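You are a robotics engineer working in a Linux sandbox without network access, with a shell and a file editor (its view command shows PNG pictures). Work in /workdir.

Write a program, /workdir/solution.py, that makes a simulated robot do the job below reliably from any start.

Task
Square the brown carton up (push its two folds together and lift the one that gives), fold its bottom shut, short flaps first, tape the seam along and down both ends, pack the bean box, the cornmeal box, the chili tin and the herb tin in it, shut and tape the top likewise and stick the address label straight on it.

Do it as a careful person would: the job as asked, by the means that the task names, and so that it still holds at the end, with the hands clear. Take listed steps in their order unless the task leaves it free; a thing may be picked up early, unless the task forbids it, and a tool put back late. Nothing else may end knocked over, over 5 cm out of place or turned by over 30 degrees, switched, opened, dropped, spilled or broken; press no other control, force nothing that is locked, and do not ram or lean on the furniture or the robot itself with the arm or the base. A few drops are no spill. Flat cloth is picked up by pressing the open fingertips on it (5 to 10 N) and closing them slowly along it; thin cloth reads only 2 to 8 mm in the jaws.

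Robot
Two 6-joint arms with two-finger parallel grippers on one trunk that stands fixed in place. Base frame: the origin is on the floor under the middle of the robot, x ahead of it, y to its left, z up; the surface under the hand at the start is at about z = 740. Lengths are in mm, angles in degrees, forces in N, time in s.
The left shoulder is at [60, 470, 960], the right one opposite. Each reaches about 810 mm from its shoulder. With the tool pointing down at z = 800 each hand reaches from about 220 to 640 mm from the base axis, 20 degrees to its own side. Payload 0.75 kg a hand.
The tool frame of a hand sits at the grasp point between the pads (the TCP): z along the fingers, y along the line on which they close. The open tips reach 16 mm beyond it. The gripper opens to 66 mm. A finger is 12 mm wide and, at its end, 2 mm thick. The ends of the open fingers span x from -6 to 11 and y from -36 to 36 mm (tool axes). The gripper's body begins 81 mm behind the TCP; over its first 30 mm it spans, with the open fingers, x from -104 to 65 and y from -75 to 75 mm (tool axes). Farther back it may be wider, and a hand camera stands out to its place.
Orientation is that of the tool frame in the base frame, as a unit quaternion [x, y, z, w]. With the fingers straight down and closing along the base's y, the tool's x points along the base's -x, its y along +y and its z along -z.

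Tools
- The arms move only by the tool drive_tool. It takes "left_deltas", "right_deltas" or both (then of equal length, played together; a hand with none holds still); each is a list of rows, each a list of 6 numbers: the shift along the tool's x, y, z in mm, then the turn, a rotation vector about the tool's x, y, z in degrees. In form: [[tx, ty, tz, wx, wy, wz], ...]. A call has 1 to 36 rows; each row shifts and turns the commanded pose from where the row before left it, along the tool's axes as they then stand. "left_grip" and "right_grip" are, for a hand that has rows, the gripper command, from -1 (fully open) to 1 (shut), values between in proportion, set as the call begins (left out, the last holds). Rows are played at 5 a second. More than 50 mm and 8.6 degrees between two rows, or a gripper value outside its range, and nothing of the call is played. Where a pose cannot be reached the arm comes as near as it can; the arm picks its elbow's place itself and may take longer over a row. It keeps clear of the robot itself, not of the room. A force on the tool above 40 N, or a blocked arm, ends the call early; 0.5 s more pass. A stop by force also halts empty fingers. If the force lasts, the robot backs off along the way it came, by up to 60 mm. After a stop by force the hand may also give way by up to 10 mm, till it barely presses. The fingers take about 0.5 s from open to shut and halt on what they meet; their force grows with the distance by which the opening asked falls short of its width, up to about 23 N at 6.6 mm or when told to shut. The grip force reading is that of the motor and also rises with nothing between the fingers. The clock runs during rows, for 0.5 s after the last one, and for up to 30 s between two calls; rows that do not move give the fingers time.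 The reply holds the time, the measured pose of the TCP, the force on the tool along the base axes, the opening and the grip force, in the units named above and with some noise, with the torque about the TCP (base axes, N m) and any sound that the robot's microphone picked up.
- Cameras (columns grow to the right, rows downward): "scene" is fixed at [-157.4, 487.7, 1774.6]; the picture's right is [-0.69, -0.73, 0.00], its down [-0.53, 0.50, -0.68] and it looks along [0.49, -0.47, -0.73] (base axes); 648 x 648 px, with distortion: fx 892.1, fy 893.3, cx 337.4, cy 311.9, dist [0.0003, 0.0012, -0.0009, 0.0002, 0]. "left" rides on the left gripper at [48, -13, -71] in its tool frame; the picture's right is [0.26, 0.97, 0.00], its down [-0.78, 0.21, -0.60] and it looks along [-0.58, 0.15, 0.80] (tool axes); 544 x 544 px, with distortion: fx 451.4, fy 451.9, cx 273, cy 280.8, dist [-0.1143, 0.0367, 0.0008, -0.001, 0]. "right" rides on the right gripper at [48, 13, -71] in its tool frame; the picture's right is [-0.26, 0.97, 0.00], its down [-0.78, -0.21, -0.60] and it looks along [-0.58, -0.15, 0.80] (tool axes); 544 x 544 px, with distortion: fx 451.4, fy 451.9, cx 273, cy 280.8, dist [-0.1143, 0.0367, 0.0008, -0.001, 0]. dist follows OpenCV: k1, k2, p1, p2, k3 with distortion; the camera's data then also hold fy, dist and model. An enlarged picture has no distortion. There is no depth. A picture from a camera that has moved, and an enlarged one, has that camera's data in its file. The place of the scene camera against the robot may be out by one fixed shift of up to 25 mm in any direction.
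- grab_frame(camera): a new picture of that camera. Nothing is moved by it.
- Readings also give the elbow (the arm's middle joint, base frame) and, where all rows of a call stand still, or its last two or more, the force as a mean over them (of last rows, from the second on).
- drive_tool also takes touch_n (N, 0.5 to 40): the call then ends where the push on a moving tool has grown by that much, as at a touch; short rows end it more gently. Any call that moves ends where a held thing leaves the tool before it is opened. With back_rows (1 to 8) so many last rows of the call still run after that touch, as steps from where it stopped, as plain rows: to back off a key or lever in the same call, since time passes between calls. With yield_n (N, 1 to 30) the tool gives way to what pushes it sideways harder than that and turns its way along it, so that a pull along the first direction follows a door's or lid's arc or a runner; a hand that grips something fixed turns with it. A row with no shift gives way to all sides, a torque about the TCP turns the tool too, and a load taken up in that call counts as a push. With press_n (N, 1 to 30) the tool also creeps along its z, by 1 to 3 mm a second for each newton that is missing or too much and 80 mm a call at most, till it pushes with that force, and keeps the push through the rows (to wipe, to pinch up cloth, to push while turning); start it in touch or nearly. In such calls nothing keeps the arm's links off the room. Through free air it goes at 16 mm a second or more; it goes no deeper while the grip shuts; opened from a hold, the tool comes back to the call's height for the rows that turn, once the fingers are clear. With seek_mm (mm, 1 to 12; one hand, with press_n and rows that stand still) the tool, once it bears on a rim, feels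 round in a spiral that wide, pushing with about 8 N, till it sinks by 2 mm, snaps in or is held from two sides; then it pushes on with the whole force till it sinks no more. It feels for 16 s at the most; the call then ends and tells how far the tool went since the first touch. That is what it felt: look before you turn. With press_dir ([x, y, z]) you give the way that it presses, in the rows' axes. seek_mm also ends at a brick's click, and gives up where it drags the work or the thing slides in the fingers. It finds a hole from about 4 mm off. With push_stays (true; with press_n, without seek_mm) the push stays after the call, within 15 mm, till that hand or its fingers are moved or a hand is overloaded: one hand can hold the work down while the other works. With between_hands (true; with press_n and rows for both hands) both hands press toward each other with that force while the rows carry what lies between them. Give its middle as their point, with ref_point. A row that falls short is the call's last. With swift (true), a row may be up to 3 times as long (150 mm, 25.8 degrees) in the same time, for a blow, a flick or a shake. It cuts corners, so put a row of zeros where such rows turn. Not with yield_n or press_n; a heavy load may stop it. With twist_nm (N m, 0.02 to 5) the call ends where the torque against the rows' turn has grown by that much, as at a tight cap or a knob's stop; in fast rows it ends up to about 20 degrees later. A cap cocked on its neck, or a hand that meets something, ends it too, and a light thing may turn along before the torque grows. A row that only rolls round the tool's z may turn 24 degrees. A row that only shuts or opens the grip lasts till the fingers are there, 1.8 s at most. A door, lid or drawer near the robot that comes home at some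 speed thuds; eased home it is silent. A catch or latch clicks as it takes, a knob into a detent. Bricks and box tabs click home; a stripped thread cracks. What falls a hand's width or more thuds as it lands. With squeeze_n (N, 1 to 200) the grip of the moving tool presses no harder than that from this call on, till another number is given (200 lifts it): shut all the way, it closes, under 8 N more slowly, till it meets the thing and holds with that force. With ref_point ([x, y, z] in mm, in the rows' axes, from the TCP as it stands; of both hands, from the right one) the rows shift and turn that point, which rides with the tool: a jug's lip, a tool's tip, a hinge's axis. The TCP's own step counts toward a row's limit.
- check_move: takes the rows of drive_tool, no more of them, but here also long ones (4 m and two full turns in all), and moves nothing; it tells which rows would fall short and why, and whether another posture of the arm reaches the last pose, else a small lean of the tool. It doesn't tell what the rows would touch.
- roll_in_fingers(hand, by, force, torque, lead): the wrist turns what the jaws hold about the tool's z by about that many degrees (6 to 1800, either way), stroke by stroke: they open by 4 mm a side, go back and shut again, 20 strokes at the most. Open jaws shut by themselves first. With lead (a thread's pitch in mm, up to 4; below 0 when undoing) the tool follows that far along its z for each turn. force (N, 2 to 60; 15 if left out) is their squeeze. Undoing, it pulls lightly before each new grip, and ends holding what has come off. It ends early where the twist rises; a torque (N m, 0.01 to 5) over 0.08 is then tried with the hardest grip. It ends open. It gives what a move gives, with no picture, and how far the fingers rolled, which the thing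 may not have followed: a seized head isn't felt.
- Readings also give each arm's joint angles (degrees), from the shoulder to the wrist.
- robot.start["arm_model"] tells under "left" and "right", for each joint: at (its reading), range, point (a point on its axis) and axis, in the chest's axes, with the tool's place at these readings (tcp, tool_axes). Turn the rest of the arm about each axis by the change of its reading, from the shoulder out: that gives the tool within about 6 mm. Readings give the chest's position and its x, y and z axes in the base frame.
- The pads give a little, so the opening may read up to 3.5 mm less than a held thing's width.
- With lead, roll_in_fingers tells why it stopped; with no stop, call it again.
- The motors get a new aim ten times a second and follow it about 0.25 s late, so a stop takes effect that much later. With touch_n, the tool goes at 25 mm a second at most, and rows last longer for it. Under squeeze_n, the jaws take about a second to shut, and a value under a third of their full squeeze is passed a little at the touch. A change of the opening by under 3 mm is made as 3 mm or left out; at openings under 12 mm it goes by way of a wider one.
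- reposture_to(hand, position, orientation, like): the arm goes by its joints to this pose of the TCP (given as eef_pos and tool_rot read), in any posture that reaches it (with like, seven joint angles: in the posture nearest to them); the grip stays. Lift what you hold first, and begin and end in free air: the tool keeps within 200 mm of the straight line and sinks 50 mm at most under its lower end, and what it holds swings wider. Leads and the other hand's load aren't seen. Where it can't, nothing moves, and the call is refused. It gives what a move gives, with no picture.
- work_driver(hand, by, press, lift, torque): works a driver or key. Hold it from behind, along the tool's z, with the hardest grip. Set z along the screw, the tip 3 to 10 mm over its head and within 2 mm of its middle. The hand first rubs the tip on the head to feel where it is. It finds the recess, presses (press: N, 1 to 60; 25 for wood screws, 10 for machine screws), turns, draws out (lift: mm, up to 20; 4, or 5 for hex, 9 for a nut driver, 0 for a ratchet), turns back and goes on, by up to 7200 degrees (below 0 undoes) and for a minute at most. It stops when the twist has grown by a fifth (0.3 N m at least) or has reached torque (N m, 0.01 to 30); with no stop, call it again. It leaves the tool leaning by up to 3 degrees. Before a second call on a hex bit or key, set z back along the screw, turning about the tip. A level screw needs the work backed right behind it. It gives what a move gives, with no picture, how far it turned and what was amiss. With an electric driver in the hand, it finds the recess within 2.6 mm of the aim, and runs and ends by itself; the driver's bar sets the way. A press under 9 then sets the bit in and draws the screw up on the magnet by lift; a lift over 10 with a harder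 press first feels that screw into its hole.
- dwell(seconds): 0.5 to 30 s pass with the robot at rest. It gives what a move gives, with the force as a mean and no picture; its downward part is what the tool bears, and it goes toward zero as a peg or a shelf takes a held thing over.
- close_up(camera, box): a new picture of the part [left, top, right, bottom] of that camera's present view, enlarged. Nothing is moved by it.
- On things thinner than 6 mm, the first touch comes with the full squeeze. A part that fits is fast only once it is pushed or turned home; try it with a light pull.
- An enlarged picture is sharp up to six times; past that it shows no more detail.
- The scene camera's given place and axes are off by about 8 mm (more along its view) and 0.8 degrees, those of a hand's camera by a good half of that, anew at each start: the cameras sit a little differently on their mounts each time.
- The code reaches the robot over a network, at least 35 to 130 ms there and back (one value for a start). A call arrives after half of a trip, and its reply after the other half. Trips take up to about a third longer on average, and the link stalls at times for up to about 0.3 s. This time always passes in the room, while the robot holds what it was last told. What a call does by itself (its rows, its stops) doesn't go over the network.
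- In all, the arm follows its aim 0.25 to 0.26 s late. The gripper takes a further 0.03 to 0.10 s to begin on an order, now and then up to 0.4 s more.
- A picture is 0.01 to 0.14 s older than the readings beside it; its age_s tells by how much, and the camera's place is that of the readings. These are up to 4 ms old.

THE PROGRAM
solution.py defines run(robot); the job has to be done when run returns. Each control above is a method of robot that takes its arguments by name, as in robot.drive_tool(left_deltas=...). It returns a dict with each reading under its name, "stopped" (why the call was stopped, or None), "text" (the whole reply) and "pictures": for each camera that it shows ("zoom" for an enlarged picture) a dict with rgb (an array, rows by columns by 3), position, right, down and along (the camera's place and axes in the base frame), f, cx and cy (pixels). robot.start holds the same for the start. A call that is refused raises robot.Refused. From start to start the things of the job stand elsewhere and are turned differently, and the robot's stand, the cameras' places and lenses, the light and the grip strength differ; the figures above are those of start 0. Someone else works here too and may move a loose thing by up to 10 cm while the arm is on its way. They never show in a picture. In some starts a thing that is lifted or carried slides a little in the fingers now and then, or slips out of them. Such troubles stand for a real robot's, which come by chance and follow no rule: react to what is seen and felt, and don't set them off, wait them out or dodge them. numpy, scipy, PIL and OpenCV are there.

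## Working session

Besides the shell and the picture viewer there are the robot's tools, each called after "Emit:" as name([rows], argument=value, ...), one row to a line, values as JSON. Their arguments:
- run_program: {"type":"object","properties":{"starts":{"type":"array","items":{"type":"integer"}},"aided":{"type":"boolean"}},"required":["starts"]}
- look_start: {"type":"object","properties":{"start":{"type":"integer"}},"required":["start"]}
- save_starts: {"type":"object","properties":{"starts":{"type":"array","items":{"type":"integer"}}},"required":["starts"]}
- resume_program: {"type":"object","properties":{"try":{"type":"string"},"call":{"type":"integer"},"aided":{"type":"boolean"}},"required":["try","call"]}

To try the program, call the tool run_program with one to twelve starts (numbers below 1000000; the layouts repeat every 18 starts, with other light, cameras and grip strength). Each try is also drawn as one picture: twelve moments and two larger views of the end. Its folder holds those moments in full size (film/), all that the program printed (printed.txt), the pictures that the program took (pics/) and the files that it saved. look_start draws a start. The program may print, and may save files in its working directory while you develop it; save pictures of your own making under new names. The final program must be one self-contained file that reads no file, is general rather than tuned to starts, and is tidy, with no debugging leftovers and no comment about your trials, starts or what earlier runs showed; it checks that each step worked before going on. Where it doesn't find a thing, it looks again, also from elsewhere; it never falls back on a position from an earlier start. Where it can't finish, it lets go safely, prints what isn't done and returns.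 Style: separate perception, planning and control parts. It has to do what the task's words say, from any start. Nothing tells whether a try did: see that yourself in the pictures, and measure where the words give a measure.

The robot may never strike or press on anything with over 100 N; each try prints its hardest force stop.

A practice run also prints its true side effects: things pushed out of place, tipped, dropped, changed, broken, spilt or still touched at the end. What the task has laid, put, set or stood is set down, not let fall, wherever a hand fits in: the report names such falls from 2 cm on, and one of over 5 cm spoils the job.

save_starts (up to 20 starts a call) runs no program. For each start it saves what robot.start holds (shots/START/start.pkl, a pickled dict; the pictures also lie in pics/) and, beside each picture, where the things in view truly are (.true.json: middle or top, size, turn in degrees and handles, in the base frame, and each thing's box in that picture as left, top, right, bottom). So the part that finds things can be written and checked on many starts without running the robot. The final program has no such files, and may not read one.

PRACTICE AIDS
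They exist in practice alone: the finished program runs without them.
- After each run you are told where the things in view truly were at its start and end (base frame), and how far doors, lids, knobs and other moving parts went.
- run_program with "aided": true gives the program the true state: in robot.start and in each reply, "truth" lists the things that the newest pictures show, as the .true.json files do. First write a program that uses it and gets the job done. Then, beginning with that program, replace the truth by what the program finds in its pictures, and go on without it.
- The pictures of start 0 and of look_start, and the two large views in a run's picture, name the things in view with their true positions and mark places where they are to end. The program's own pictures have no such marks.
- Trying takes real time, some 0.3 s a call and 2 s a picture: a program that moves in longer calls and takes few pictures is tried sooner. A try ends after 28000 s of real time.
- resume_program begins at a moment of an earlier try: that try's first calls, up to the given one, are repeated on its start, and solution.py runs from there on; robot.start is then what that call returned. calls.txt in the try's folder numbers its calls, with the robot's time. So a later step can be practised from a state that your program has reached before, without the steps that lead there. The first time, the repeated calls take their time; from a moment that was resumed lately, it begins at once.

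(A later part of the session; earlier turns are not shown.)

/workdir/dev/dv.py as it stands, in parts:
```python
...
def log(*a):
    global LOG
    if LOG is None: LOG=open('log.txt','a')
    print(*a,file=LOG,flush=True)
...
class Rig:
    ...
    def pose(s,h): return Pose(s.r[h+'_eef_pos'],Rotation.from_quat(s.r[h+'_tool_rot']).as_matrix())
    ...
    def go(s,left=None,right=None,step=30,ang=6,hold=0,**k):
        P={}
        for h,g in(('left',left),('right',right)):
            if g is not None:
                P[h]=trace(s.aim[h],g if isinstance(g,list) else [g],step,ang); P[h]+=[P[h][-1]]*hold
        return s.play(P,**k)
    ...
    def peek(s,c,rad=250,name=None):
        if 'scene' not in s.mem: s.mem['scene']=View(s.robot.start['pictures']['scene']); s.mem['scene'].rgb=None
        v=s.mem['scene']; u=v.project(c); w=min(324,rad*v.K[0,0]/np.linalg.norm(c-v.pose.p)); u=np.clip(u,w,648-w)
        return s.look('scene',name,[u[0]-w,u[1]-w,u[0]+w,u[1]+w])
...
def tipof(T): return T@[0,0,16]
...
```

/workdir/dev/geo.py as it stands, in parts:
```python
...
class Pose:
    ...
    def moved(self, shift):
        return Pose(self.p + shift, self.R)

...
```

Emit:
run_program(starts=[11], aided=true)

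```text
start 11: the program ran to its end; ended at 102 s after 73 calls; force stops 11, the hardest at 53 N; side effects: none; picture: runs/029_start11/film.png
truly, at the start (base frame, mm): brown carton middle [372.0, -107.0, 742.0], turned -90.0 degrees; bean box middle [430.0, 91.0, 760.0], turned -176.0 degrees; brown carton inside top [327.0, -107.0, 818.0], turned -90.0 degrees; cornmeal box middle [554.0, 62.0, 760.0], turned -156.0 degrees; chili tin middle [297.0, 93.0, 760.0], turned 0.0 degrees; herb tin middle [383.0, 175.0, 760.0], turned -113.0 degrees; address label middle [502.0, 193.0, 815.0], turned -90.0 degrees; label feeder middle [528.0, 193.0, 777.0], turned -90.0 degrees; brown carton left bottom flap middle [287.0, -72.0, 748.0], turned to 0.0 degrees (shut 90.0, open 0.0); brown carton left wall middle [372.0, -72.0, 748.0], turned to 2.0 degrees (shut 90.0, open 0.0); brown carton front bottom flap middle [283.0, -107.0, 742.0], turned to 0.0 degrees (shut 90.0, open 0.0); brown carton back wall middle [372.0, -257.0, 751.0], turned to 178.0 degrees (shut 90.0, open 0.0); brown carton back bottom flap middle [283.0, -257.0, 751.0], turned to 0.0 degrees (shut 90.0, open 0.0); brown carton left top flap middle [457.0, -72.0, 748.0], turned to 0.0 degrees (shut 90.0, open 0.0); brown carton front top flap middle [461.0, -107.0, 742.0], turned to 0.0 degrees (shut 90.0, open 0.0); wooden tray middle [347.0, 440.0, 752.0], turned -90.0 degrees
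truly, at the end (base frame, mm): brown carton middle [389.0, -109.0, 742.0], turned -90.0 degrees; bean box middle [430.0, 91.0, 760.0], turned -176.0 degrees; brown carton inside top [344.0, -109.0, 818.0], turned -90.0 degrees; cornmeal box middle [554.0, 62.0, 760.0], turned -156.0 degrees; chili tin middle [297.0, 93.0, 760.0], turned 0.0 degrees; herb tin middle [383.0, 175.0, 760.0], turned -113.0 degrees; address label middle [502.0, 193.0, 815.0], turned -90.0 degrees; brown carton back wall middle [389.0, -259.0, 751.0], turned to 178.0 degrees (shut 90.0, open 0.0); brown carton back bottom flap middle [300.0, -259.0, 751.0], turned to 0.0 degrees (shut 90.0, open 0.0); brown carton right bottom flap middle [304.0, -294.0, 744.0], turned to 0.0 degrees (shut 90.0, open 0.0); brown carton back top flap middle [477.0, -259.0, 751.0], turned to 0.0 degrees (shut 90.0, open 0.0); brown carton front bottom flap middle [300.0, -109.0, 742.0], turned to 0.0 degrees (shut 90.0, open 0.0); brown carton left wall middle [389.0, -74.0, 748.0], turned to 2.0 degrees (shut 90.0, open 0.0); brown carton left bottom flap middle [304.0, -74.0, 748.0], turned to 0.1 degrees (shut 90.0, open 0.0); brown carton front top flap middle [477.0, -109.0, 742.0], turned to -0.0 degrees (shut 90.0, open 0.0); brown carton left top flap middle [473.0, -74.0, 748.0], turned to 0.1 degrees (shut 90.0, open 0.0)
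truly, parts that move: brown carton left bottom flap turns from 90 (shut) to 0 (open) degrees: 0 at the start, 0 to 0.1 on the way, 0.1 at the end; brown carton left wall turns from 90 (shut) to 0 (open) degrees: 2 at the start, 2 to 2 on the way, 2 at the end; brown carton front bottom flap turns from 90 (shut) to 0 (open) degrees: 0 at the start, 0 to 0 on the way, 0 at the end; brown carton back wall turns from 90 (shut) to 0 (open) degrees: 178 at the start, 178 to 178 on the way, 178 at the end; brown carton back bottom flap turns from 90 (shut) to 0 (open) degrees: 0 at the start, 0 to 0 on the way, 0 at the end; brown carton left top flap turns from 90 (shut) to 0 (open) degrees: 0 at the start, 0 to 0.1 on the way, 0.1 at the end; brown carton front top flap turns from 90 (shut) to 0 (open) degrees: 0 at the start, 0 to 0 on the way, -0 at the end; brown carton back top flap turns from 90 (shut) to 0 (open) degrees: 0 at the start, 0 to 0 on the way, 0 at the end
```

```bash
cd /workdir && ./last 4 400
```

```text
/workdir/runs/029_start11
upright 0 [array([-2.2, -3.4,  1.5]), array([ 2. ,  1.7, -2.2]), array([-3.2, -2.8,  0.4])]
    {'stopped': 'stopped in row 12 (right hand): the force on the tool passed its limit at 53 N (the rea
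    {'stopped': 'stopped in row 10 (right hand): the force on the tool passed its limit at 42 N (the rea
    upright [ 362.2 -239.5  752.1] [381.0, -94.0, 746.0] -91.0
    upright [ 359.  -256.7  752.1] [375.0, -110.0, 746.0] -89.0
    {'stopped': 'stopped in row 6 (right hand): the force on the tool passed its limit at 40 N (the read
    upright [ 358.5 -256.7  752.1] [375.0, -110.0, 746.0] -89.0
upright 20 [array([1.5, 0.7, 4.9]), array([ 3. , 12.4, 24.7]), array([-0.6,  0. ,  5. ])]
side 0 [array([-2.6, -2.1,  1.2]), array([ 1.8,  2.8, -1.3]), array([-1.7, -3.4,  1. ])]
    {'stopped': 'stopped in row 12 (right hand): the force on the tool passed its limit at 46 N (the rea
    {'stopped': 'stopped in row 10 (right hand): the force on the tool passed its limit at 41 N (the rea
    side [ 367.4 -240.3  755.2] [388.0, -96.0, 746.0] -90.0
    side [ 359.  -258.   754.8] [379.0, -112.0, 746.0] -90.0
    {'stopped': 'stopped in row 6 (right hand): the force on the tool passed its limit at 42 N (the read
    side [ 360.3 -256.9  755.3] [380.0, -111.0, 746.0] -89.0
side 20 [array([0.2, 1.8, 3.2]), array([ 3.4, 10.4, 20.8]), array([-1.1,  0.7,  4.1])]
outer 0 [array([-1.9, -1.7,  0.4]), array([ 3.3,  1.7, -2.9]), array([-2.8, -2. ,  1.6])]
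    {'stopped': 'stopped in row 12 (right hand): the force on the tool passed its limit at 45 N (the rea
    {'stopped': 'stopped in row 10 (right hand): the force on the tool passed its limit at 40 N (the rea
    outer [ 366.4 -233.1  754. ] [393.0, -90.0, 746.0] -90.0
    outer [ 359.  -258.4  753.2] [382.0, -114.0, 746.0] -89.0
    {'stopped': 'stopped in row 5 (right hand): the force on the tool passed its limit at 45 N (the read
    outer [ 359.3 -257.3  754.1] [383.0, -113.0, 746.0] -89.0
outer 20 [array([ 1.2, -0.1,  4.7]), array([ 4.7, 13.8, 28. ]), array([-1. , -1.4,  5.4])]
hook 0 [array([-2.2, -2.5,  0.7]), array([ 2.4,  1.7, -2.4]), array([-3. , -2.9,  1.3])]
    {'stopped': 'stopped in row 12 (right hand): the force on the tool passed its limit at 46 N (the rea
    {'stopped': 'stopped in row 9 (right hand): the force on the tool passed its limit at 40 N (the read
    hook [ 362.8 -242.1  752.9] [395.0, -98.0, 746.0] -90.0
    hook [ 361.4 -252.9  752.6] [390.0, -107.0, 746.0] -89.0
    hook [ 361.  -252.   752.6] [390.0, -107.0, 746.0] -89.0
hook 20 [array([0.5, 1. , 2.2]), array([ 3.9, 14.9, 30.5]), array([-7.2, -6.6, 37.1])]
```

```bash
cd /workdir && cat > dev/exp.py <<'E'
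from dv import *
def run(robot):
    g=Rig(robot,('028_start11',47)); c=vec(372,-190,850)
    def ang():
        g.peek(c,280); t=g.truth; log('   ANG',t['brown carton left wall']['now'],t['brown carton left wall']['centre'],t['brown carton right wall']['centre'],t['brown carton']['tilt'],t['brown carton']['yaw'],tipof(g.pose('left')),tipof(g.pose('right')))
    g.peek(vec(345,-85,805),70)
    for dz in (15,15,30,30,30):
        g.go(left=g.aim['left'].moved(Z*dz),right=g.aim['right'].moved(Z*dz),step=4,hold=2); ang()
E
```

```text
(no output)
```

Emit:
resume_program(try="028_start11", call=47, aided=true)

```text
start 11: the program ran to its end; ended at 93 s after 11 calls; force stops 0; side effects: none; picture: runs/030_start11/film.png
truly, at the start (base frame, mm): brown carton middle [372.0, -107.0, 742.0], turned -90.0 degrees; bean box middle [430.0, 91.0, 760.0], turned -176.0 degrees; brown carton inside top [327.0, -107.0, 818.0], turned -90.0 degrees; cornmeal box middle [554.0, 62.0, 760.0], turned -156.0 degrees; chili tin middle [297.0, 93.0, 760.0], turned 0.0 degrees; herb tin middle [383.0, 175.0, 760.0], turned -113.0 degrees; address label middle [502.0, 193.0, 815.0], turned -90.0 degrees; label feeder middle [528.0, 193.0, 777.0], turned -90.0 degrees; brown carton left bottom flap middle [287.0, -72.0, 748.0], turned to 0.0 degrees (shut 90.0, open 0.0); brown carton left wall middle [372.0, -72.0, 748.0], turned to 2.0 degrees (shut 90.0, open 0.0); brown carton front bottom flap middle [283.0, -107.0, 742.0], turned to 0.0 degrees (shut 90.0, open 0.0); brown carton back wall middle [372.0, -257.0, 751.0], turned to 178.0 degrees (shut 90.0, open 0.0); brown carton back bottom flap middle [283.0, -257.0, 751.0], turned to 0.0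 degrees (shut 90.0, open 0.0); brown carton left top flap middle [457.0, -72.0, 748.0], turned to 0.0 degrees (shut 90.0, open 0.0); brown carton front top flap middle [461.0, -107.0, 742.0], turned to 0.0 degrees (shut 90.0, open 0.0); wooden tray middle [347.0, 440.0, 752.0], turned -90.0 degrees
truly, at the end (base frame, mm): brown carton middle [378.0, -192.0, 742.0], turned -94.0 degrees; bean box middle [430.0, 91.0, 760.0], turned -176.0 degrees; cornmeal box middle [554.0, 62.0, 760.0], turned -156.0 degrees; chili tin middle [297.0, 93.0, 760.0], turned 0.0 degrees; herb tin middle [383.0, 175.0, 760.0], turned -113.0 degrees; address label middle [502.0, 193.0, 815.0], turned -90.0 degrees; brown carton right wall middle [371.0, -306.0, 819.0], turned to 87.9 degrees (shut 90.0, open 0.0); brown carton left wall middle [385.0, -83.0, 819.0], turned to 87.9 degrees (shut 90.0, open 0.0); brown carton left bottom flap middle [300.0, -78.0, 819.0], turned to 0.0 degrees (shut 90.0, open 0.0); brown carton right bottom flap middle [286.0, -301.0, 818.0], turned to -0.0 degrees (shut 90.0, open 0.0); brown carton back wall middle [378.0, -197.0, 895.0], turned to 92.1 degrees (shut 90.0, open 0.0); brown carton back bottom flap middle [289.0, -192.0, 895.0], turned to 0.0 degrees (shut 90.0, open 0.0); brown carton left top flap middle [470.0, -89.0, 819.0], turned to -0.0 degrees (shut 90.0, open 0.0); brown carton back top flap middle [466.0, -203.0, 895.0], turned to 0.0 degrees (shut 90.0, open 0.0); brown carton front bottom flap middle [289.0, -186.0, 742.0], turned to 0.5 degrees (shut 90.0, open 0.0); red tape gun middle [391.0, -495.0, 769.0], turned 5.0 degrees
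truly, parts that move: brown carton left bottom flap turns from 90 (shut) to 0 (open) degrees: 0 at the start, 0 to 0 on the way, 0 at the end; brown carton left wall turns from 90 (shut) to 0 (open) degrees: 2 at the start, 2 to 89.4 on the way, 87.9 at the end; brown carton front bottom flap turns from 90 (shut) to 0 (open) degrees: 0 at the start, 0 to 0.5 on the way, 0.5 at the end; brown carton back wall turns from 90 (shut) to 0 (open) degrees: 178 at the start, 90.6 to 178 on the way, 92.1 at the end; brown carton back bottom flap turns from 90 (shut) to 0 (open) degrees: 0 at the start, 0 to 0 on the way, 0 at the end; brown carton left top flap turns from 90 (shut) to 0 (open) degrees: 0 at the start, 0 to 0 on the way, -0 at the end; brown carton front top flap turns from 90 (shut) to 0 (open) degrees: 0 at the start, 0 to 0 on the way, 0 at the end; brown carton back top flap turns from 90 (shut) to 0 (open) degrees: 0 at the start, 0 to 0 on the way, 0 at the end
```

```bash
cd /workdir && ./last 3 420
```

```text
/workdir/runs/030_start11
#49 l [351. -67. 818.] e [  8.4   6.5 -11.5] [ 1. -0.  1.] F [ 2.  1. -3.] M [0.01, -0.02, -0.02] op 0.0 q [  52   43   87   87   28 -111]
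#49 r [ 342. -325.  827.] e [ 1.5 -1.  -1.8] [ 0.  0. -1.] F [ 2. -4. -4.] M [-0.1, -0.04, -0.02] op 0.0 q [  -4   21  135   71   59 -153]
   ANG 88.5 [385.0, -84.0, 819.0] [373.0, -307.0, 819.0] 0 -93.0 [351.6 -80.3 808.2] [ 342.6 -311.9  818.3]
#51 l [350. -67. 833.] e [  6.9   6.9 -11.4] [ 2. -0.  0.] F [ 2. -1. -3.] M [0.0, -0.09, 0.04] op 0.0 q [  52   41   88   84   29 -108]
#51 r [ 342. -325.  844.] e [ 1.5 -0.8 -0.6] [ 1.  0. -1.] F [ 2. -3. -3.] M [-0.05, -0.04, 0.01] op 0.0 q [  -3   18  135   70   61 -149]
   ANG 88.4 [385.0, -83.0, 819.0] [372.0, -307.0, 819.0] 0 -93.0 [350.  -79.9 823.3] [ 342.6 -311.7  834.6]
#53 l [350. -67. 861.] e [  6.5   6.9 -13.5] [ 2. -0.  0.] F [ 0.  3. -3.] M [0.01, -0.06, 0.09] op 0.0 q [  52   38   87   77   29 -100]
#53 r [ 340. -324.  873.] e [-0.7  0.2 -1.4] [1. 0. 0.] F [-1. -3. -3.] M [-0.08, -0.1, -0.07] op 0.0 q [  -3   12  135   67   63 -143]
   ANG 88.5 [385.0, -82.0, 819.0] [371.0, -306.0, 819.0] 0 -94.0 [349.6 -79.8 851.1] [ 340.2 -310.7  863.8]
#55 l [349. -68. 894.] e [  5.9   5.8 -10.5] [ 2. -0.  0.] F [-0.  2. -3.] M [0.04, -0.06, 0.03] op 0.0 q [ 52  35  87  70  30 -92]
#55 r [ 343. -324.  904.] e [ 2.1  0.  -0.4] [ 1. -0.  0.] F [-0. -2. -3.] M [0.0, -0.06, -0.08] op 0.0 q [  -3    7  134   64   66 -137]
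   ANG 88.4 [385.0, -83.0, 819.0] [371.0, -306.0, 819.0] 0 -94.0 [349.  -80.9 884.1] [ 343.1 -310.9  894.8]
#57 l [344. -72. 926.] e [ 0.7  1.6 -8.1] [ 1. -0. -0.] F [ 1. -0. -2.] M [0.01, -0.05, -0.03] op 0.0 q [ 53  32  85  64  32 -84]
#57 r [ 341. -323.  934.] e [0.3 1.5 0. ] [ 1. -0.  0.] F [-0.  0. -3.] M [0.0, -0.07, -0.04] op 0.0 q [  -3    2  132   62   69 -130]
   ANG 87.9 [385.0, -83.0, 819.0] [371.0, -306.0, 819.0] 0 -94.0 [343.6 -85.2 916.6] [ 341.2 -309.3  925.2]
```

View /workdir/pics/a.jpg

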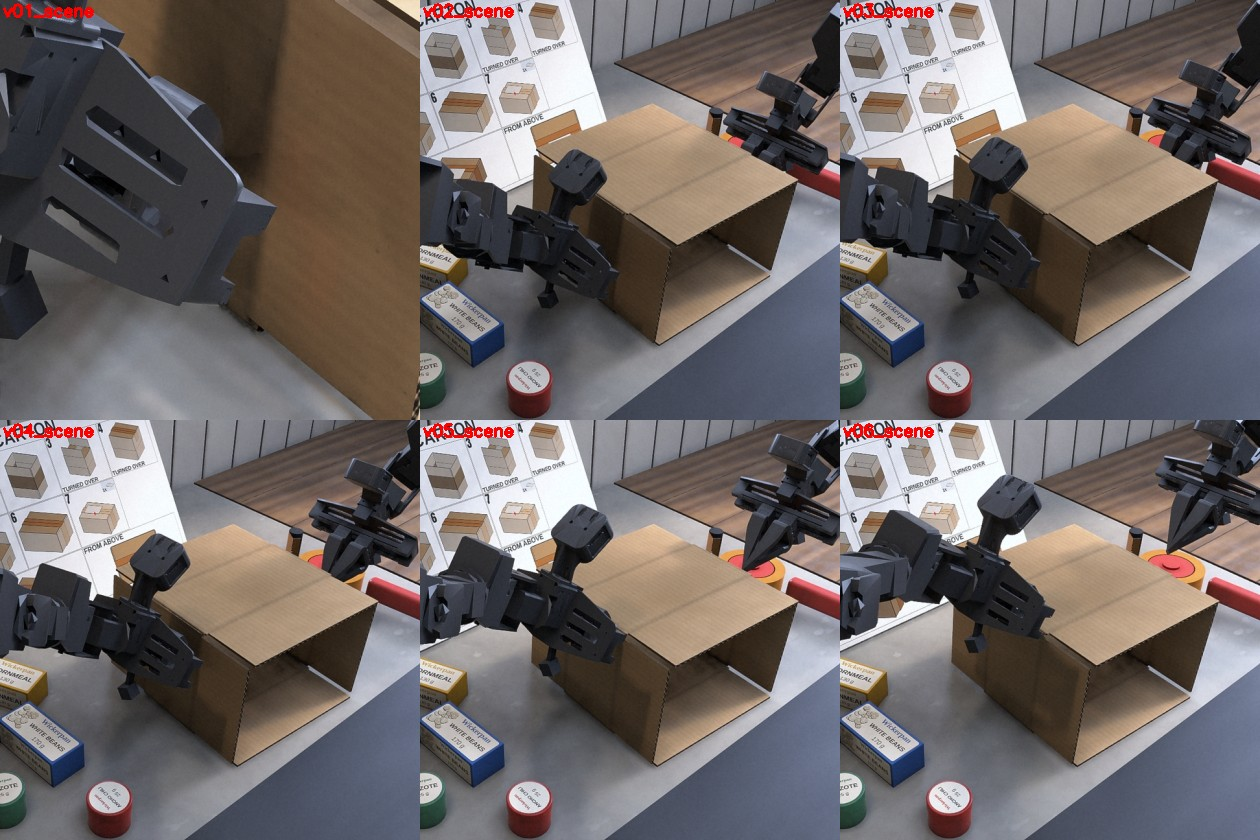

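```bash
cd /workdir; ls; ls runs | tail -5; wc -l dev/*.py
```

```text
dev
last
pics
py
runs
shots
solution.py
start0
026_start11
027_start11
028_start11
029_start11
030_start11
  165 dev/dv.py
    8 dev/exp.py
   23 dev/fitk.py
  113 dev/geo.py
   36 dev/kin.py
   14 dev/lay.py
    9 dev/mont.py
   41 dev/x0.py
  409 total
```

```bash
cd /workdir; cat dev/geo.py dev/kin.py dev/dv.py
```

```text
import numpy as np
import cv2
from scipy.spatial.transform import Rotation

X, Y, Z = np.eye(3)
HANDS = ("left", "right")


def vec(*a):
    return np.array(a, float)


def unit(v):
    v = np.asarray(v, float)
    return v / np.linalg.norm(v)


def wrap(a, period=360.0):
    return (a + period / 2) % period - period / 2


def rot(axis, degrees):
    return Rotation.from_rotvec(unit(axis) * degrees, degrees=True).as_matrix()


def rotvec(R):
    return Rotation.from_matrix(R).as_rotvec(degrees=True)


def from_rotvec(v):
    return Rotation.from_rotvec(np.array(v, float), degrees=True).as_matrix()


def axes(z, x=None, y=None):
    """Rotation whose z is given and whose x (or y) lies nearest to the hint."""
    z = unit(z)
    if x is None:
        x = np.cross(y, z)
    x = unit(np.asarray(x, float) - z * np.dot(x, z))
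    return np.stack([x, np.cross(z, x), z], 1)


class Pose:
    """A rigid frame: origin p and axes R."""

    def __init__(self, p=(0, 0, 0), R=None):
        self.p = np.array(p, float)
        self.R = np.eye(3) if R is None else np.array(R, float)

    def __matmul__(self, other):
        if isinstance(other, Pose):
            return Pose(self.p + self.R @ other.p, self.R @ other.R)
        return np.asarray(other, float) @ self.R.T + self.p

    def inv(self):
        return Pose(-self.R.T @ self.p, self.R.T)

    def moved(self, shift):
        return Pose(self.p + shift, self.R)

    def ahead(self, distance):
        return self.moved(self.R[:, 2] * distance)

    def turned(self, axis, degrees, about=None):
        about = self.p if about is None else about
        T = rot(axis, degrees)
        return Pose(about + T @ (self.p - about), T @ self.R)

    def blend(self, other, t):
        return Pose(self.p + t * (other.p - self.p), self.R @ from_rotvec(t * rotvec(self.R.T @ other.R)))

    def gap(self, other):
        return np.linalg.norm(other.p - self.p), np.linalg.norm(rotvec(self.R.T @ other.R))

    @property
    def yaw(self):
        return np.degrees(np.arctan2(self.R[1, 0], self.R[0, 0]))


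def level(x, y, z, yaw):
    return Pose((x, y, z), rot(Z, yaw))


class View:
    """A picture with the camera that took it."""

    def __init__(self, picture):
        self.rgb = np.ascontiguousarray(picture["rgb"])
        self.pose = Pose(picture["position"], axes(picture["along"], x=picture["right"]))
        self.K = np.array([[picture["f"], 0, picture["cx"]], [0, picture.get("fy", picture["f"]), picture["cy"]], [0, 0, 1.0]])
        self.dist = np.array(picture.get("dist", np.zeros(5)), float)
        self.size = self.rgb.shape[0]

    def project(self, points):
        q = self.pose.inv() @ np.asarray(points, float)
        depth = np.maximum(q[..., 2], 1e-3)
        x, y = q[..., 0] / depth, q[..., 1] / depth
        k1, k2, p1, p2, _ = self.dist
        r2 = np.minimum(x * x + y * y, 2.0)
        gain = 1 + k1 * r2 + k2 * r2 * r2
        u = x * gain + 2 * p1 * x * y + p2 * (r2 + 2 * x * x)
        v = y * gain + p1 * (r2 + 2 * y * y) + 2 * p2 * x * y
        return np.stack([self.K[0, 0] * u + self.K[0, 2], self.K[1, 1] * v + self.K[1, 2]], -1)

    def rays(self, pixels):
        pixels = np.asarray(pixels, float)
        n = cv2.undistortPoints(pixels.reshape(-1, 1, 2), self.K, self.dist).reshape(-1, 2)
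        d = np.c_[n, np.ones(len(n))] @ self.pose.R.T
        return (d / np.linalg.norm(d, axis=1, keepdims=True)).reshape(pixels.shape[:-1] + (3,))

    def at_height(self, pixels, z):
        d = self.rays(pixels)
        return self.pose.p + d * ((z - self.pose.p[2]) / d[..., 2:3])
from geo import *
SHOULDER = {"left": vec(60, 470, 960), "right": vec(60, -470, 960)}
UPPER, FORE, TOOL, CRANK = 305.9, 300.0, 200.0, 11.3
LIMITS = np.array([[-175, 175], [-104, 70], [2, 178], [-175, 175], [-105, 126], [-175, 175]], float)

def fk(hand, q):
    s = 1 if hand == "right" else -1
    R = rot(Z, s * q[0]); p = SHOULDER[hand]
    elbow = p + R @ rot(Y, q[1] + CRANK) @ Z * UPPER
    R = R @ rot(Y, q[1] + q[2] - 90)
    wrist = elbow + R @ X * FORE
    R = R @ rot(X, s * q[3]) @ rot(Y, q[4]) @ rot(X, s * q[5])
    R = R @ rot(Y, 90)
    return Pose(wrist + R @ Z * TOOL, R), elbow, wrist

def ik(hand, T):
    """Both wrist branches for the elbow-up posture; [] where out of reach."""
    s = 1 if hand == "right" else -1
    w = T.p - T.R[:, 2] * TOOL - SHOULDER[hand]
    d = np.linalg.norm(w)
    if d > UPPER + FORE - 0.5 or d < 60: return []
    yaw = np.degrees(np.arctan2(w[1], w[0]))
    lean = np.degrees(np.arctan2(np.hypot(w[0], w[1]), w[2]))
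    a = np.degrees(np.arccos((UPPER**2 + d*d - FORE**2) / (2 * UPPER * d)))
    b = np.degrees(np.arccos((FORE**2 + d*d - UPPER**2) / (2 * FORE * d)))
    q1 = lean - a - CRANK; q2 = lean + b - q1
    M = (rot(Z, yaw) @ rot(Y, q1 + q2 - 90)).T @ T.R @ rot(Y, -90)
    out = []
    for sg in (1, -1):
        q4 = sg * np.degrees(np.arccos(np.clip(M[0, 0], -1, 1)))
        q3 = np.degrees(np.arctan2(sg * M[1, 0], -sg * M[2, 0]))
        q5 = np.degrees(np.arctan2(sg * M[0, 1], sg * M[0, 2]))
        out.append(vec(s * yaw, q1, q2, s * q3, q4, s * q5))
    return out

def slack(q): return np.minimum(q - LIMITS[:, 0], LIMITS[:, 1] - q).min()
from kin import *
import pickle, os, sys, traceback
np.set_printoptions(precision=1,suppress=True,linewidth=220)
LOG=None
def log(*a):
    global LOG
    if LOG is None: LOG=open('log.txt','a')
    print(*a,file=LOG,flush=True)
DOWN=axes(-Z,x=-X)
FRICTION=vec(.19,.43,.52,.18,.2,.24)
SOFT=vec(.77,.29,.29,.85,.4,1.0)
def jac(h,q):
    T=fk(h,q)[0]; J=np.zeros((6,6))
    for i in range(6):
        d=q.copy(); d[i]+=.01; U=fk(h,d)[0]
        J[:3,i]=(U.p-T.p)/1000/np.radians(.01); J[3:,i]=np.radians(rotvec(U.R@T.R.T))/np.radians(.01)
    return J
def pushing(h,T,F,at=None,q=None):
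    '''pose to command so that the tool, held at T, pushes with F (N) at point at'''
    q=near(h,T,vec(0,30,90,0,60,0) if q is None else q); F=np.array(F,float)
    at=tipof(T) if at is None else at
    return fk(h,q+SOFT*(jac(h,q).T@np.r_[F,np.cross((at-T.p)/1000,F)]))[0]
def trace(start,goals,step=30,ang=6):
    out=[]
    for g in goals:
        d,a=start.gap(g); n=max(1,int(np.ceil(max(d/step,a/ang))))
        out+=[start.blend(g,(i+1)/n) for i in range(n)]; start=g
    return out
def jpath(h,q0,q1,step=38,ang=7):
    n=1
    while True:
        P=[fk(h,q0+(q1-q0)*i/n)[0] for i in range(n+1)]
        if all(a.gap(b)[0]<=step and a.gap(b)[1]<=ang for a,b in zip(P,P[1:])): return P[1:]
        n+=1
def near(h,T,q,m=0):
    S=[x for x in ik(h,T) if slack(x)>m]
    return min(S,key=lambda x:np.abs(x-q).sum()) if S else None
class Rig:
    def __init__(s,robot,resume=None):
        s.robot=robot; s.r=robot.start; s.n=0; s.calls=0; s.truth={}; s.hist={}; s.quiet=False; s.mem={}
        s.aim={h:s.pose(h) for h in HANDS}; s.cmd=dict(s.aim); s.lead={h:np.zeros(6) for h in HANDS}; s.qa={h:s.q(h) for h in HANDS}
        if resume:
            H=pickle.load(open(f'/workdir/runs/{resume[0]}/hist.pkl','rb'))
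            s.calls=resume[1]; s.aim,s.cmd,s.lead,s.qa,s.mem=pickle.loads(H[s.calls]); s.hist={k:v for k,v in H.items() if k<=s.calls}
        s.note(robot.start)
    def note(s,r):
        for t in r.get('truth') or []: s.truth[t['name']]=t
    def pose(s,h): return Pose(s.r[h+'_eef_pos'],Rotation.from_quat(s.r[h+'_tool_rot']).as_matrix())
    def q(s,h): return np.delete(np.array(s.r[h+'_joint angles'],float),2)
    def force(s,h): return np.array(s.r.get(h+'_mean force',s.r[h+'_ft_force']),float)
    def done(s):
        s.calls+=1; s.hist[s.calls]=pickle.dumps((s.aim,s.cmd,s.lead,s.qa,s.mem)); pickle.dump(s.hist,open('hist.pkl','wb'))
    def play(s,paths,grip=None,**k):
        n=max(map(len,paths.values()))
        paths={h:p+[p[-1]]*(n-len(p)) for h,p in paths.items()}
        for h,p in paths.items():
            q=s.qa[h]
            for i,g in enumerate(p):
                q2=near(h,g,q)
                if q2 is None or np.abs(q2-q).max()>45:
                    log('UNREACHABLE',h,i,n,g.p,q,ik(h,g)); raise RuntimeError('unreachable')
                q=q2
        for i in range(0,n,36):
            a=dict(k)
            for h,p in paths.items():
                rows=[]
                for g in p[i:i+36]:
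                    q=near(h,g,s.qa[h]); s.lead[h]=np.clip(s.lead[h]+2*(q-s.qa[h]),-FRICTION,FRICTION); s.qa[h]=q; s.aim[h]=g
                    c=fk(h,q+s.lead[h])[0]; d=s.cmd[h].inv()@c; rows.append([*map(float,d.p.round(4)),*map(float,rotvec(d.R).round(4))]); s.cmd[h]=c
                a[h+'_deltas']=rows
                if grip and h in grip: a[h+'_grip']=grip[h]
            s.r=r=s.robot.drive_tool(**a); s.note(r)
            if not s.quiet:
              for h in paths:
                m=s.pose(h)
                log(f"#{s.calls+1} {h[0]}",m.p.round(),'e',m.p-s.aim[h].p,rotvec(m.R@s.aim[h].R.T).round(),'F',s.force(h).round(),'M',r[h+'_moment'],'op',r[h+'_opening'],'q',s.q(h).astype(int))
            with open('loads.pkl','ab') as f:
                for h in paths:
                    if not r['stopped']: pickle.dump((h,s.qa[h]+s.lead[h],s.q(h),s.force(h),r[h+'_moment'],s.cmd[h],s.pose(h)),f)
            extra={x:r[x] for x in r if x not in('text','time','truth','pictures','stops so far') and not x.startswith(('stopped in','left_','right_','chest','left joints','right joints')) and r[x] is not None}
            if extra: log('   ',str(extra)[:100])
            if r['stopped'] or any('out of reach' in x for x in r) or 'press_n' in k or 'yield_n' in k:
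                for h in paths: s.sync(h)
            s.done()
            if r['stopped']: return False
        return True
    def sync(s,h):
        s.cmd[h]=s.aim[h]=s.pose(h); s.lead[h]=np.zeros(6); s.qa[h]=near(h,s.aim[h],s.q(h),-5)
    def go(s,left=None,right=None,step=30,ang=6,hold=0,**k):
        P={}
        for h,g in(('left',left),('right',right)):
            if g is not None:
                P[h]=trace(s.aim[h],g if isinstance(g,list) else [g],step,ang); P[h]+=[P[h][-1]]*hold
        return s.play(P,**k)
    def swing(s,left=None,right=None,step=38,ang=7,**k):
        P={}
        for h,g in(('left',left),('right',right)):
            if g is not None:
                q=s.qa[h]; P[h]=[]
                for t in (g if isinstance(g,list) else [g]):
                    S=[x for x in ik(h,t) if slack(x)>0 and x[4]*q[4]>0] if isinstance(t,Pose) else [t]
                    if not S: log('UNREACHABLE swing',h,t.p,ik(h,t)); raise RuntimeError('unreachable')
                    P[h]+=jpath(h,q,S[0],step,ang); q=S[0]
        return s.play(P,**k)
    def grip(s,h,v,rows=3,**k): return s.play({h:[s.aim[h]]*rows},grip={h:v},**k)
    def look(s,cam='scene',name=None,box=None):
        r=s.robot.close_up(camera=cam,box=[int(b) for b in box]) if box is not None else s.robot.grab_frame(camera=cam)
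        s.note(r); p=r['pictures']['zoom' if box is not None else cam]; s.n+=1
        name=f'v{s.n:02d}_{name or cam}'
        cv2.imwrite(name+'.png',p['rgb'][:,:,::-1]); pickle.dump(dict(pic=p,truth=r.get('truth'),r={k:v for k,v in s.r.items() if k!='pictures'},cam=cam),open(name+'.pkl','wb'))
        s.done(); return View(p)
    def peek(s,c,rad=250,name=None):
        if 'scene' not in s.mem: s.mem['scene']=View(s.robot.start['pictures']['scene']); s.mem['scene'].rgb=None
        v=s.mem['scene']; u=v.project(c); w=min(324,rad*v.K[0,0]/np.linalg.norm(c-v.pose.p)); u=np.clip(u,w,648-w)
        return s.look('scene',name,[u[0]-w,u[1]-w,u[0]+w,u[1]+w])
    def carton(s):
        t=s.truth.get('brown carton',{})
        log('   carton',t.get('centre'),t.get('yaw'),t.get('tilt'),'in',s.truth.get('brown carton inside',{}).get('top'),' '.join(f"{''.join(w[0] for w in k[13:].replace('back','k').split()[:2])}={v['now']:.0f}" for k,v in sorted(s.truth.items()) if 'now' in v))
    def gun(s):
        t=s.truth.get('red tape gun',{}); log('   gun',t.get('centre'),t.get('yaw'),t.get('tilt'),t.get('handles'),t.get('size'))
def camera_on(h):
    sg=1 if h=='right' else -1
    return Pose((48,13*sg,-71),axes((-.58,-.15*sg,.80),x=(-.26*sg,.97,0)))
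def look_at(h,target,direction,dist,xhint):
    d=unit(direction)
    return Pose(np.array(target)-d*dist,axes(d,y=xhint))@camera_on(h).inv()
def load(f):
    d=pickle.load(open(f,'rb')); v=View(d['pic']); v.truth={t['name']:t for t in d['truth'] or []}; v.r=d['r']; return v
def gunframe(g):
    t=g.truth['red tape gun']; return Pose(t['centre'],rot(Z,t['yaw'])@rot(Y,t['tilt']))@Pose((141.5,-50.5,0))
def gunpose(p,d,theta):
    """roller centre p, pull direction d (horizontal), handle raised by theta"""
    d=unit(d); gz=np.cross(Z,d); t=np.radians(theta)
    return Pose(p,axes(gz,x=-d*np.cos(t)-Z*np.sin(t)))
def tip(p,z,x): 
    R=axes(z,x=x); return Pose(np.array(p,float)-R[:,2]*16,R)
def lean(d,t): return unit(d)*np.sin(np.radians(t))-Z*np.cos(np.radians(t))
sind=lambda a:np.sin(np.radians(a)); cosd=lambda a:np.cos(np.radians(a))
def tipof(T): return T@[0,0,16]
def hook(p,d,t,half=33):
    """open hand, inner face of the outer finger faces d (horizontal), tip edge at p, tool leaning t toward d; camera side chosen by sgn"""
    d=unit(d); z=lean(d,t); y=unit(d*cosd(t)+Z*sind(t)); x=np.cross(y,z); s=1
    if x[0]>0: x,y,s=-x,-y,-1
    R=np.stack([x,y,z],1)
    return Pose(np.array(p,float)-R@vec(2.5,-s*half,16),R)
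def hooktip(T,d,half=33):
    s=1 if T.R[:,1]@d>0 else -1
    return T@vec(2.5,-s*half,16)
def settle(g,goals,n=2,gain=1.0,**k):
    """go and correct the read error"""
    off={h:np.zeros(3) for h in goals}
    g.go(**goals,**k)
    for i in range(n):
        for h in goals: off[h]+=gain*(goals[h].p-g.pose(h).p)
        g.go(**{h:goals[h].moved(off[h]) for h in goals},hold=1)
    return off

def corner(p,d,t):
    """closed hand, side edge toward d, camera side toward d; tip corner at p"""
    d=unit(d); R=axes(lean(d,t),x=d); return Pose(np.array(p,float)-R@vec(8,0,16),R)
def cornertip(T): return T@vec(8,0,16)
def flat(p,d,t):
    """closed hand, flat face toward d, camera away from the robot... tip middle at p"""
    return hook(p,d,t,0)
def mid(T): return T@vec(2.5,0,16)
```

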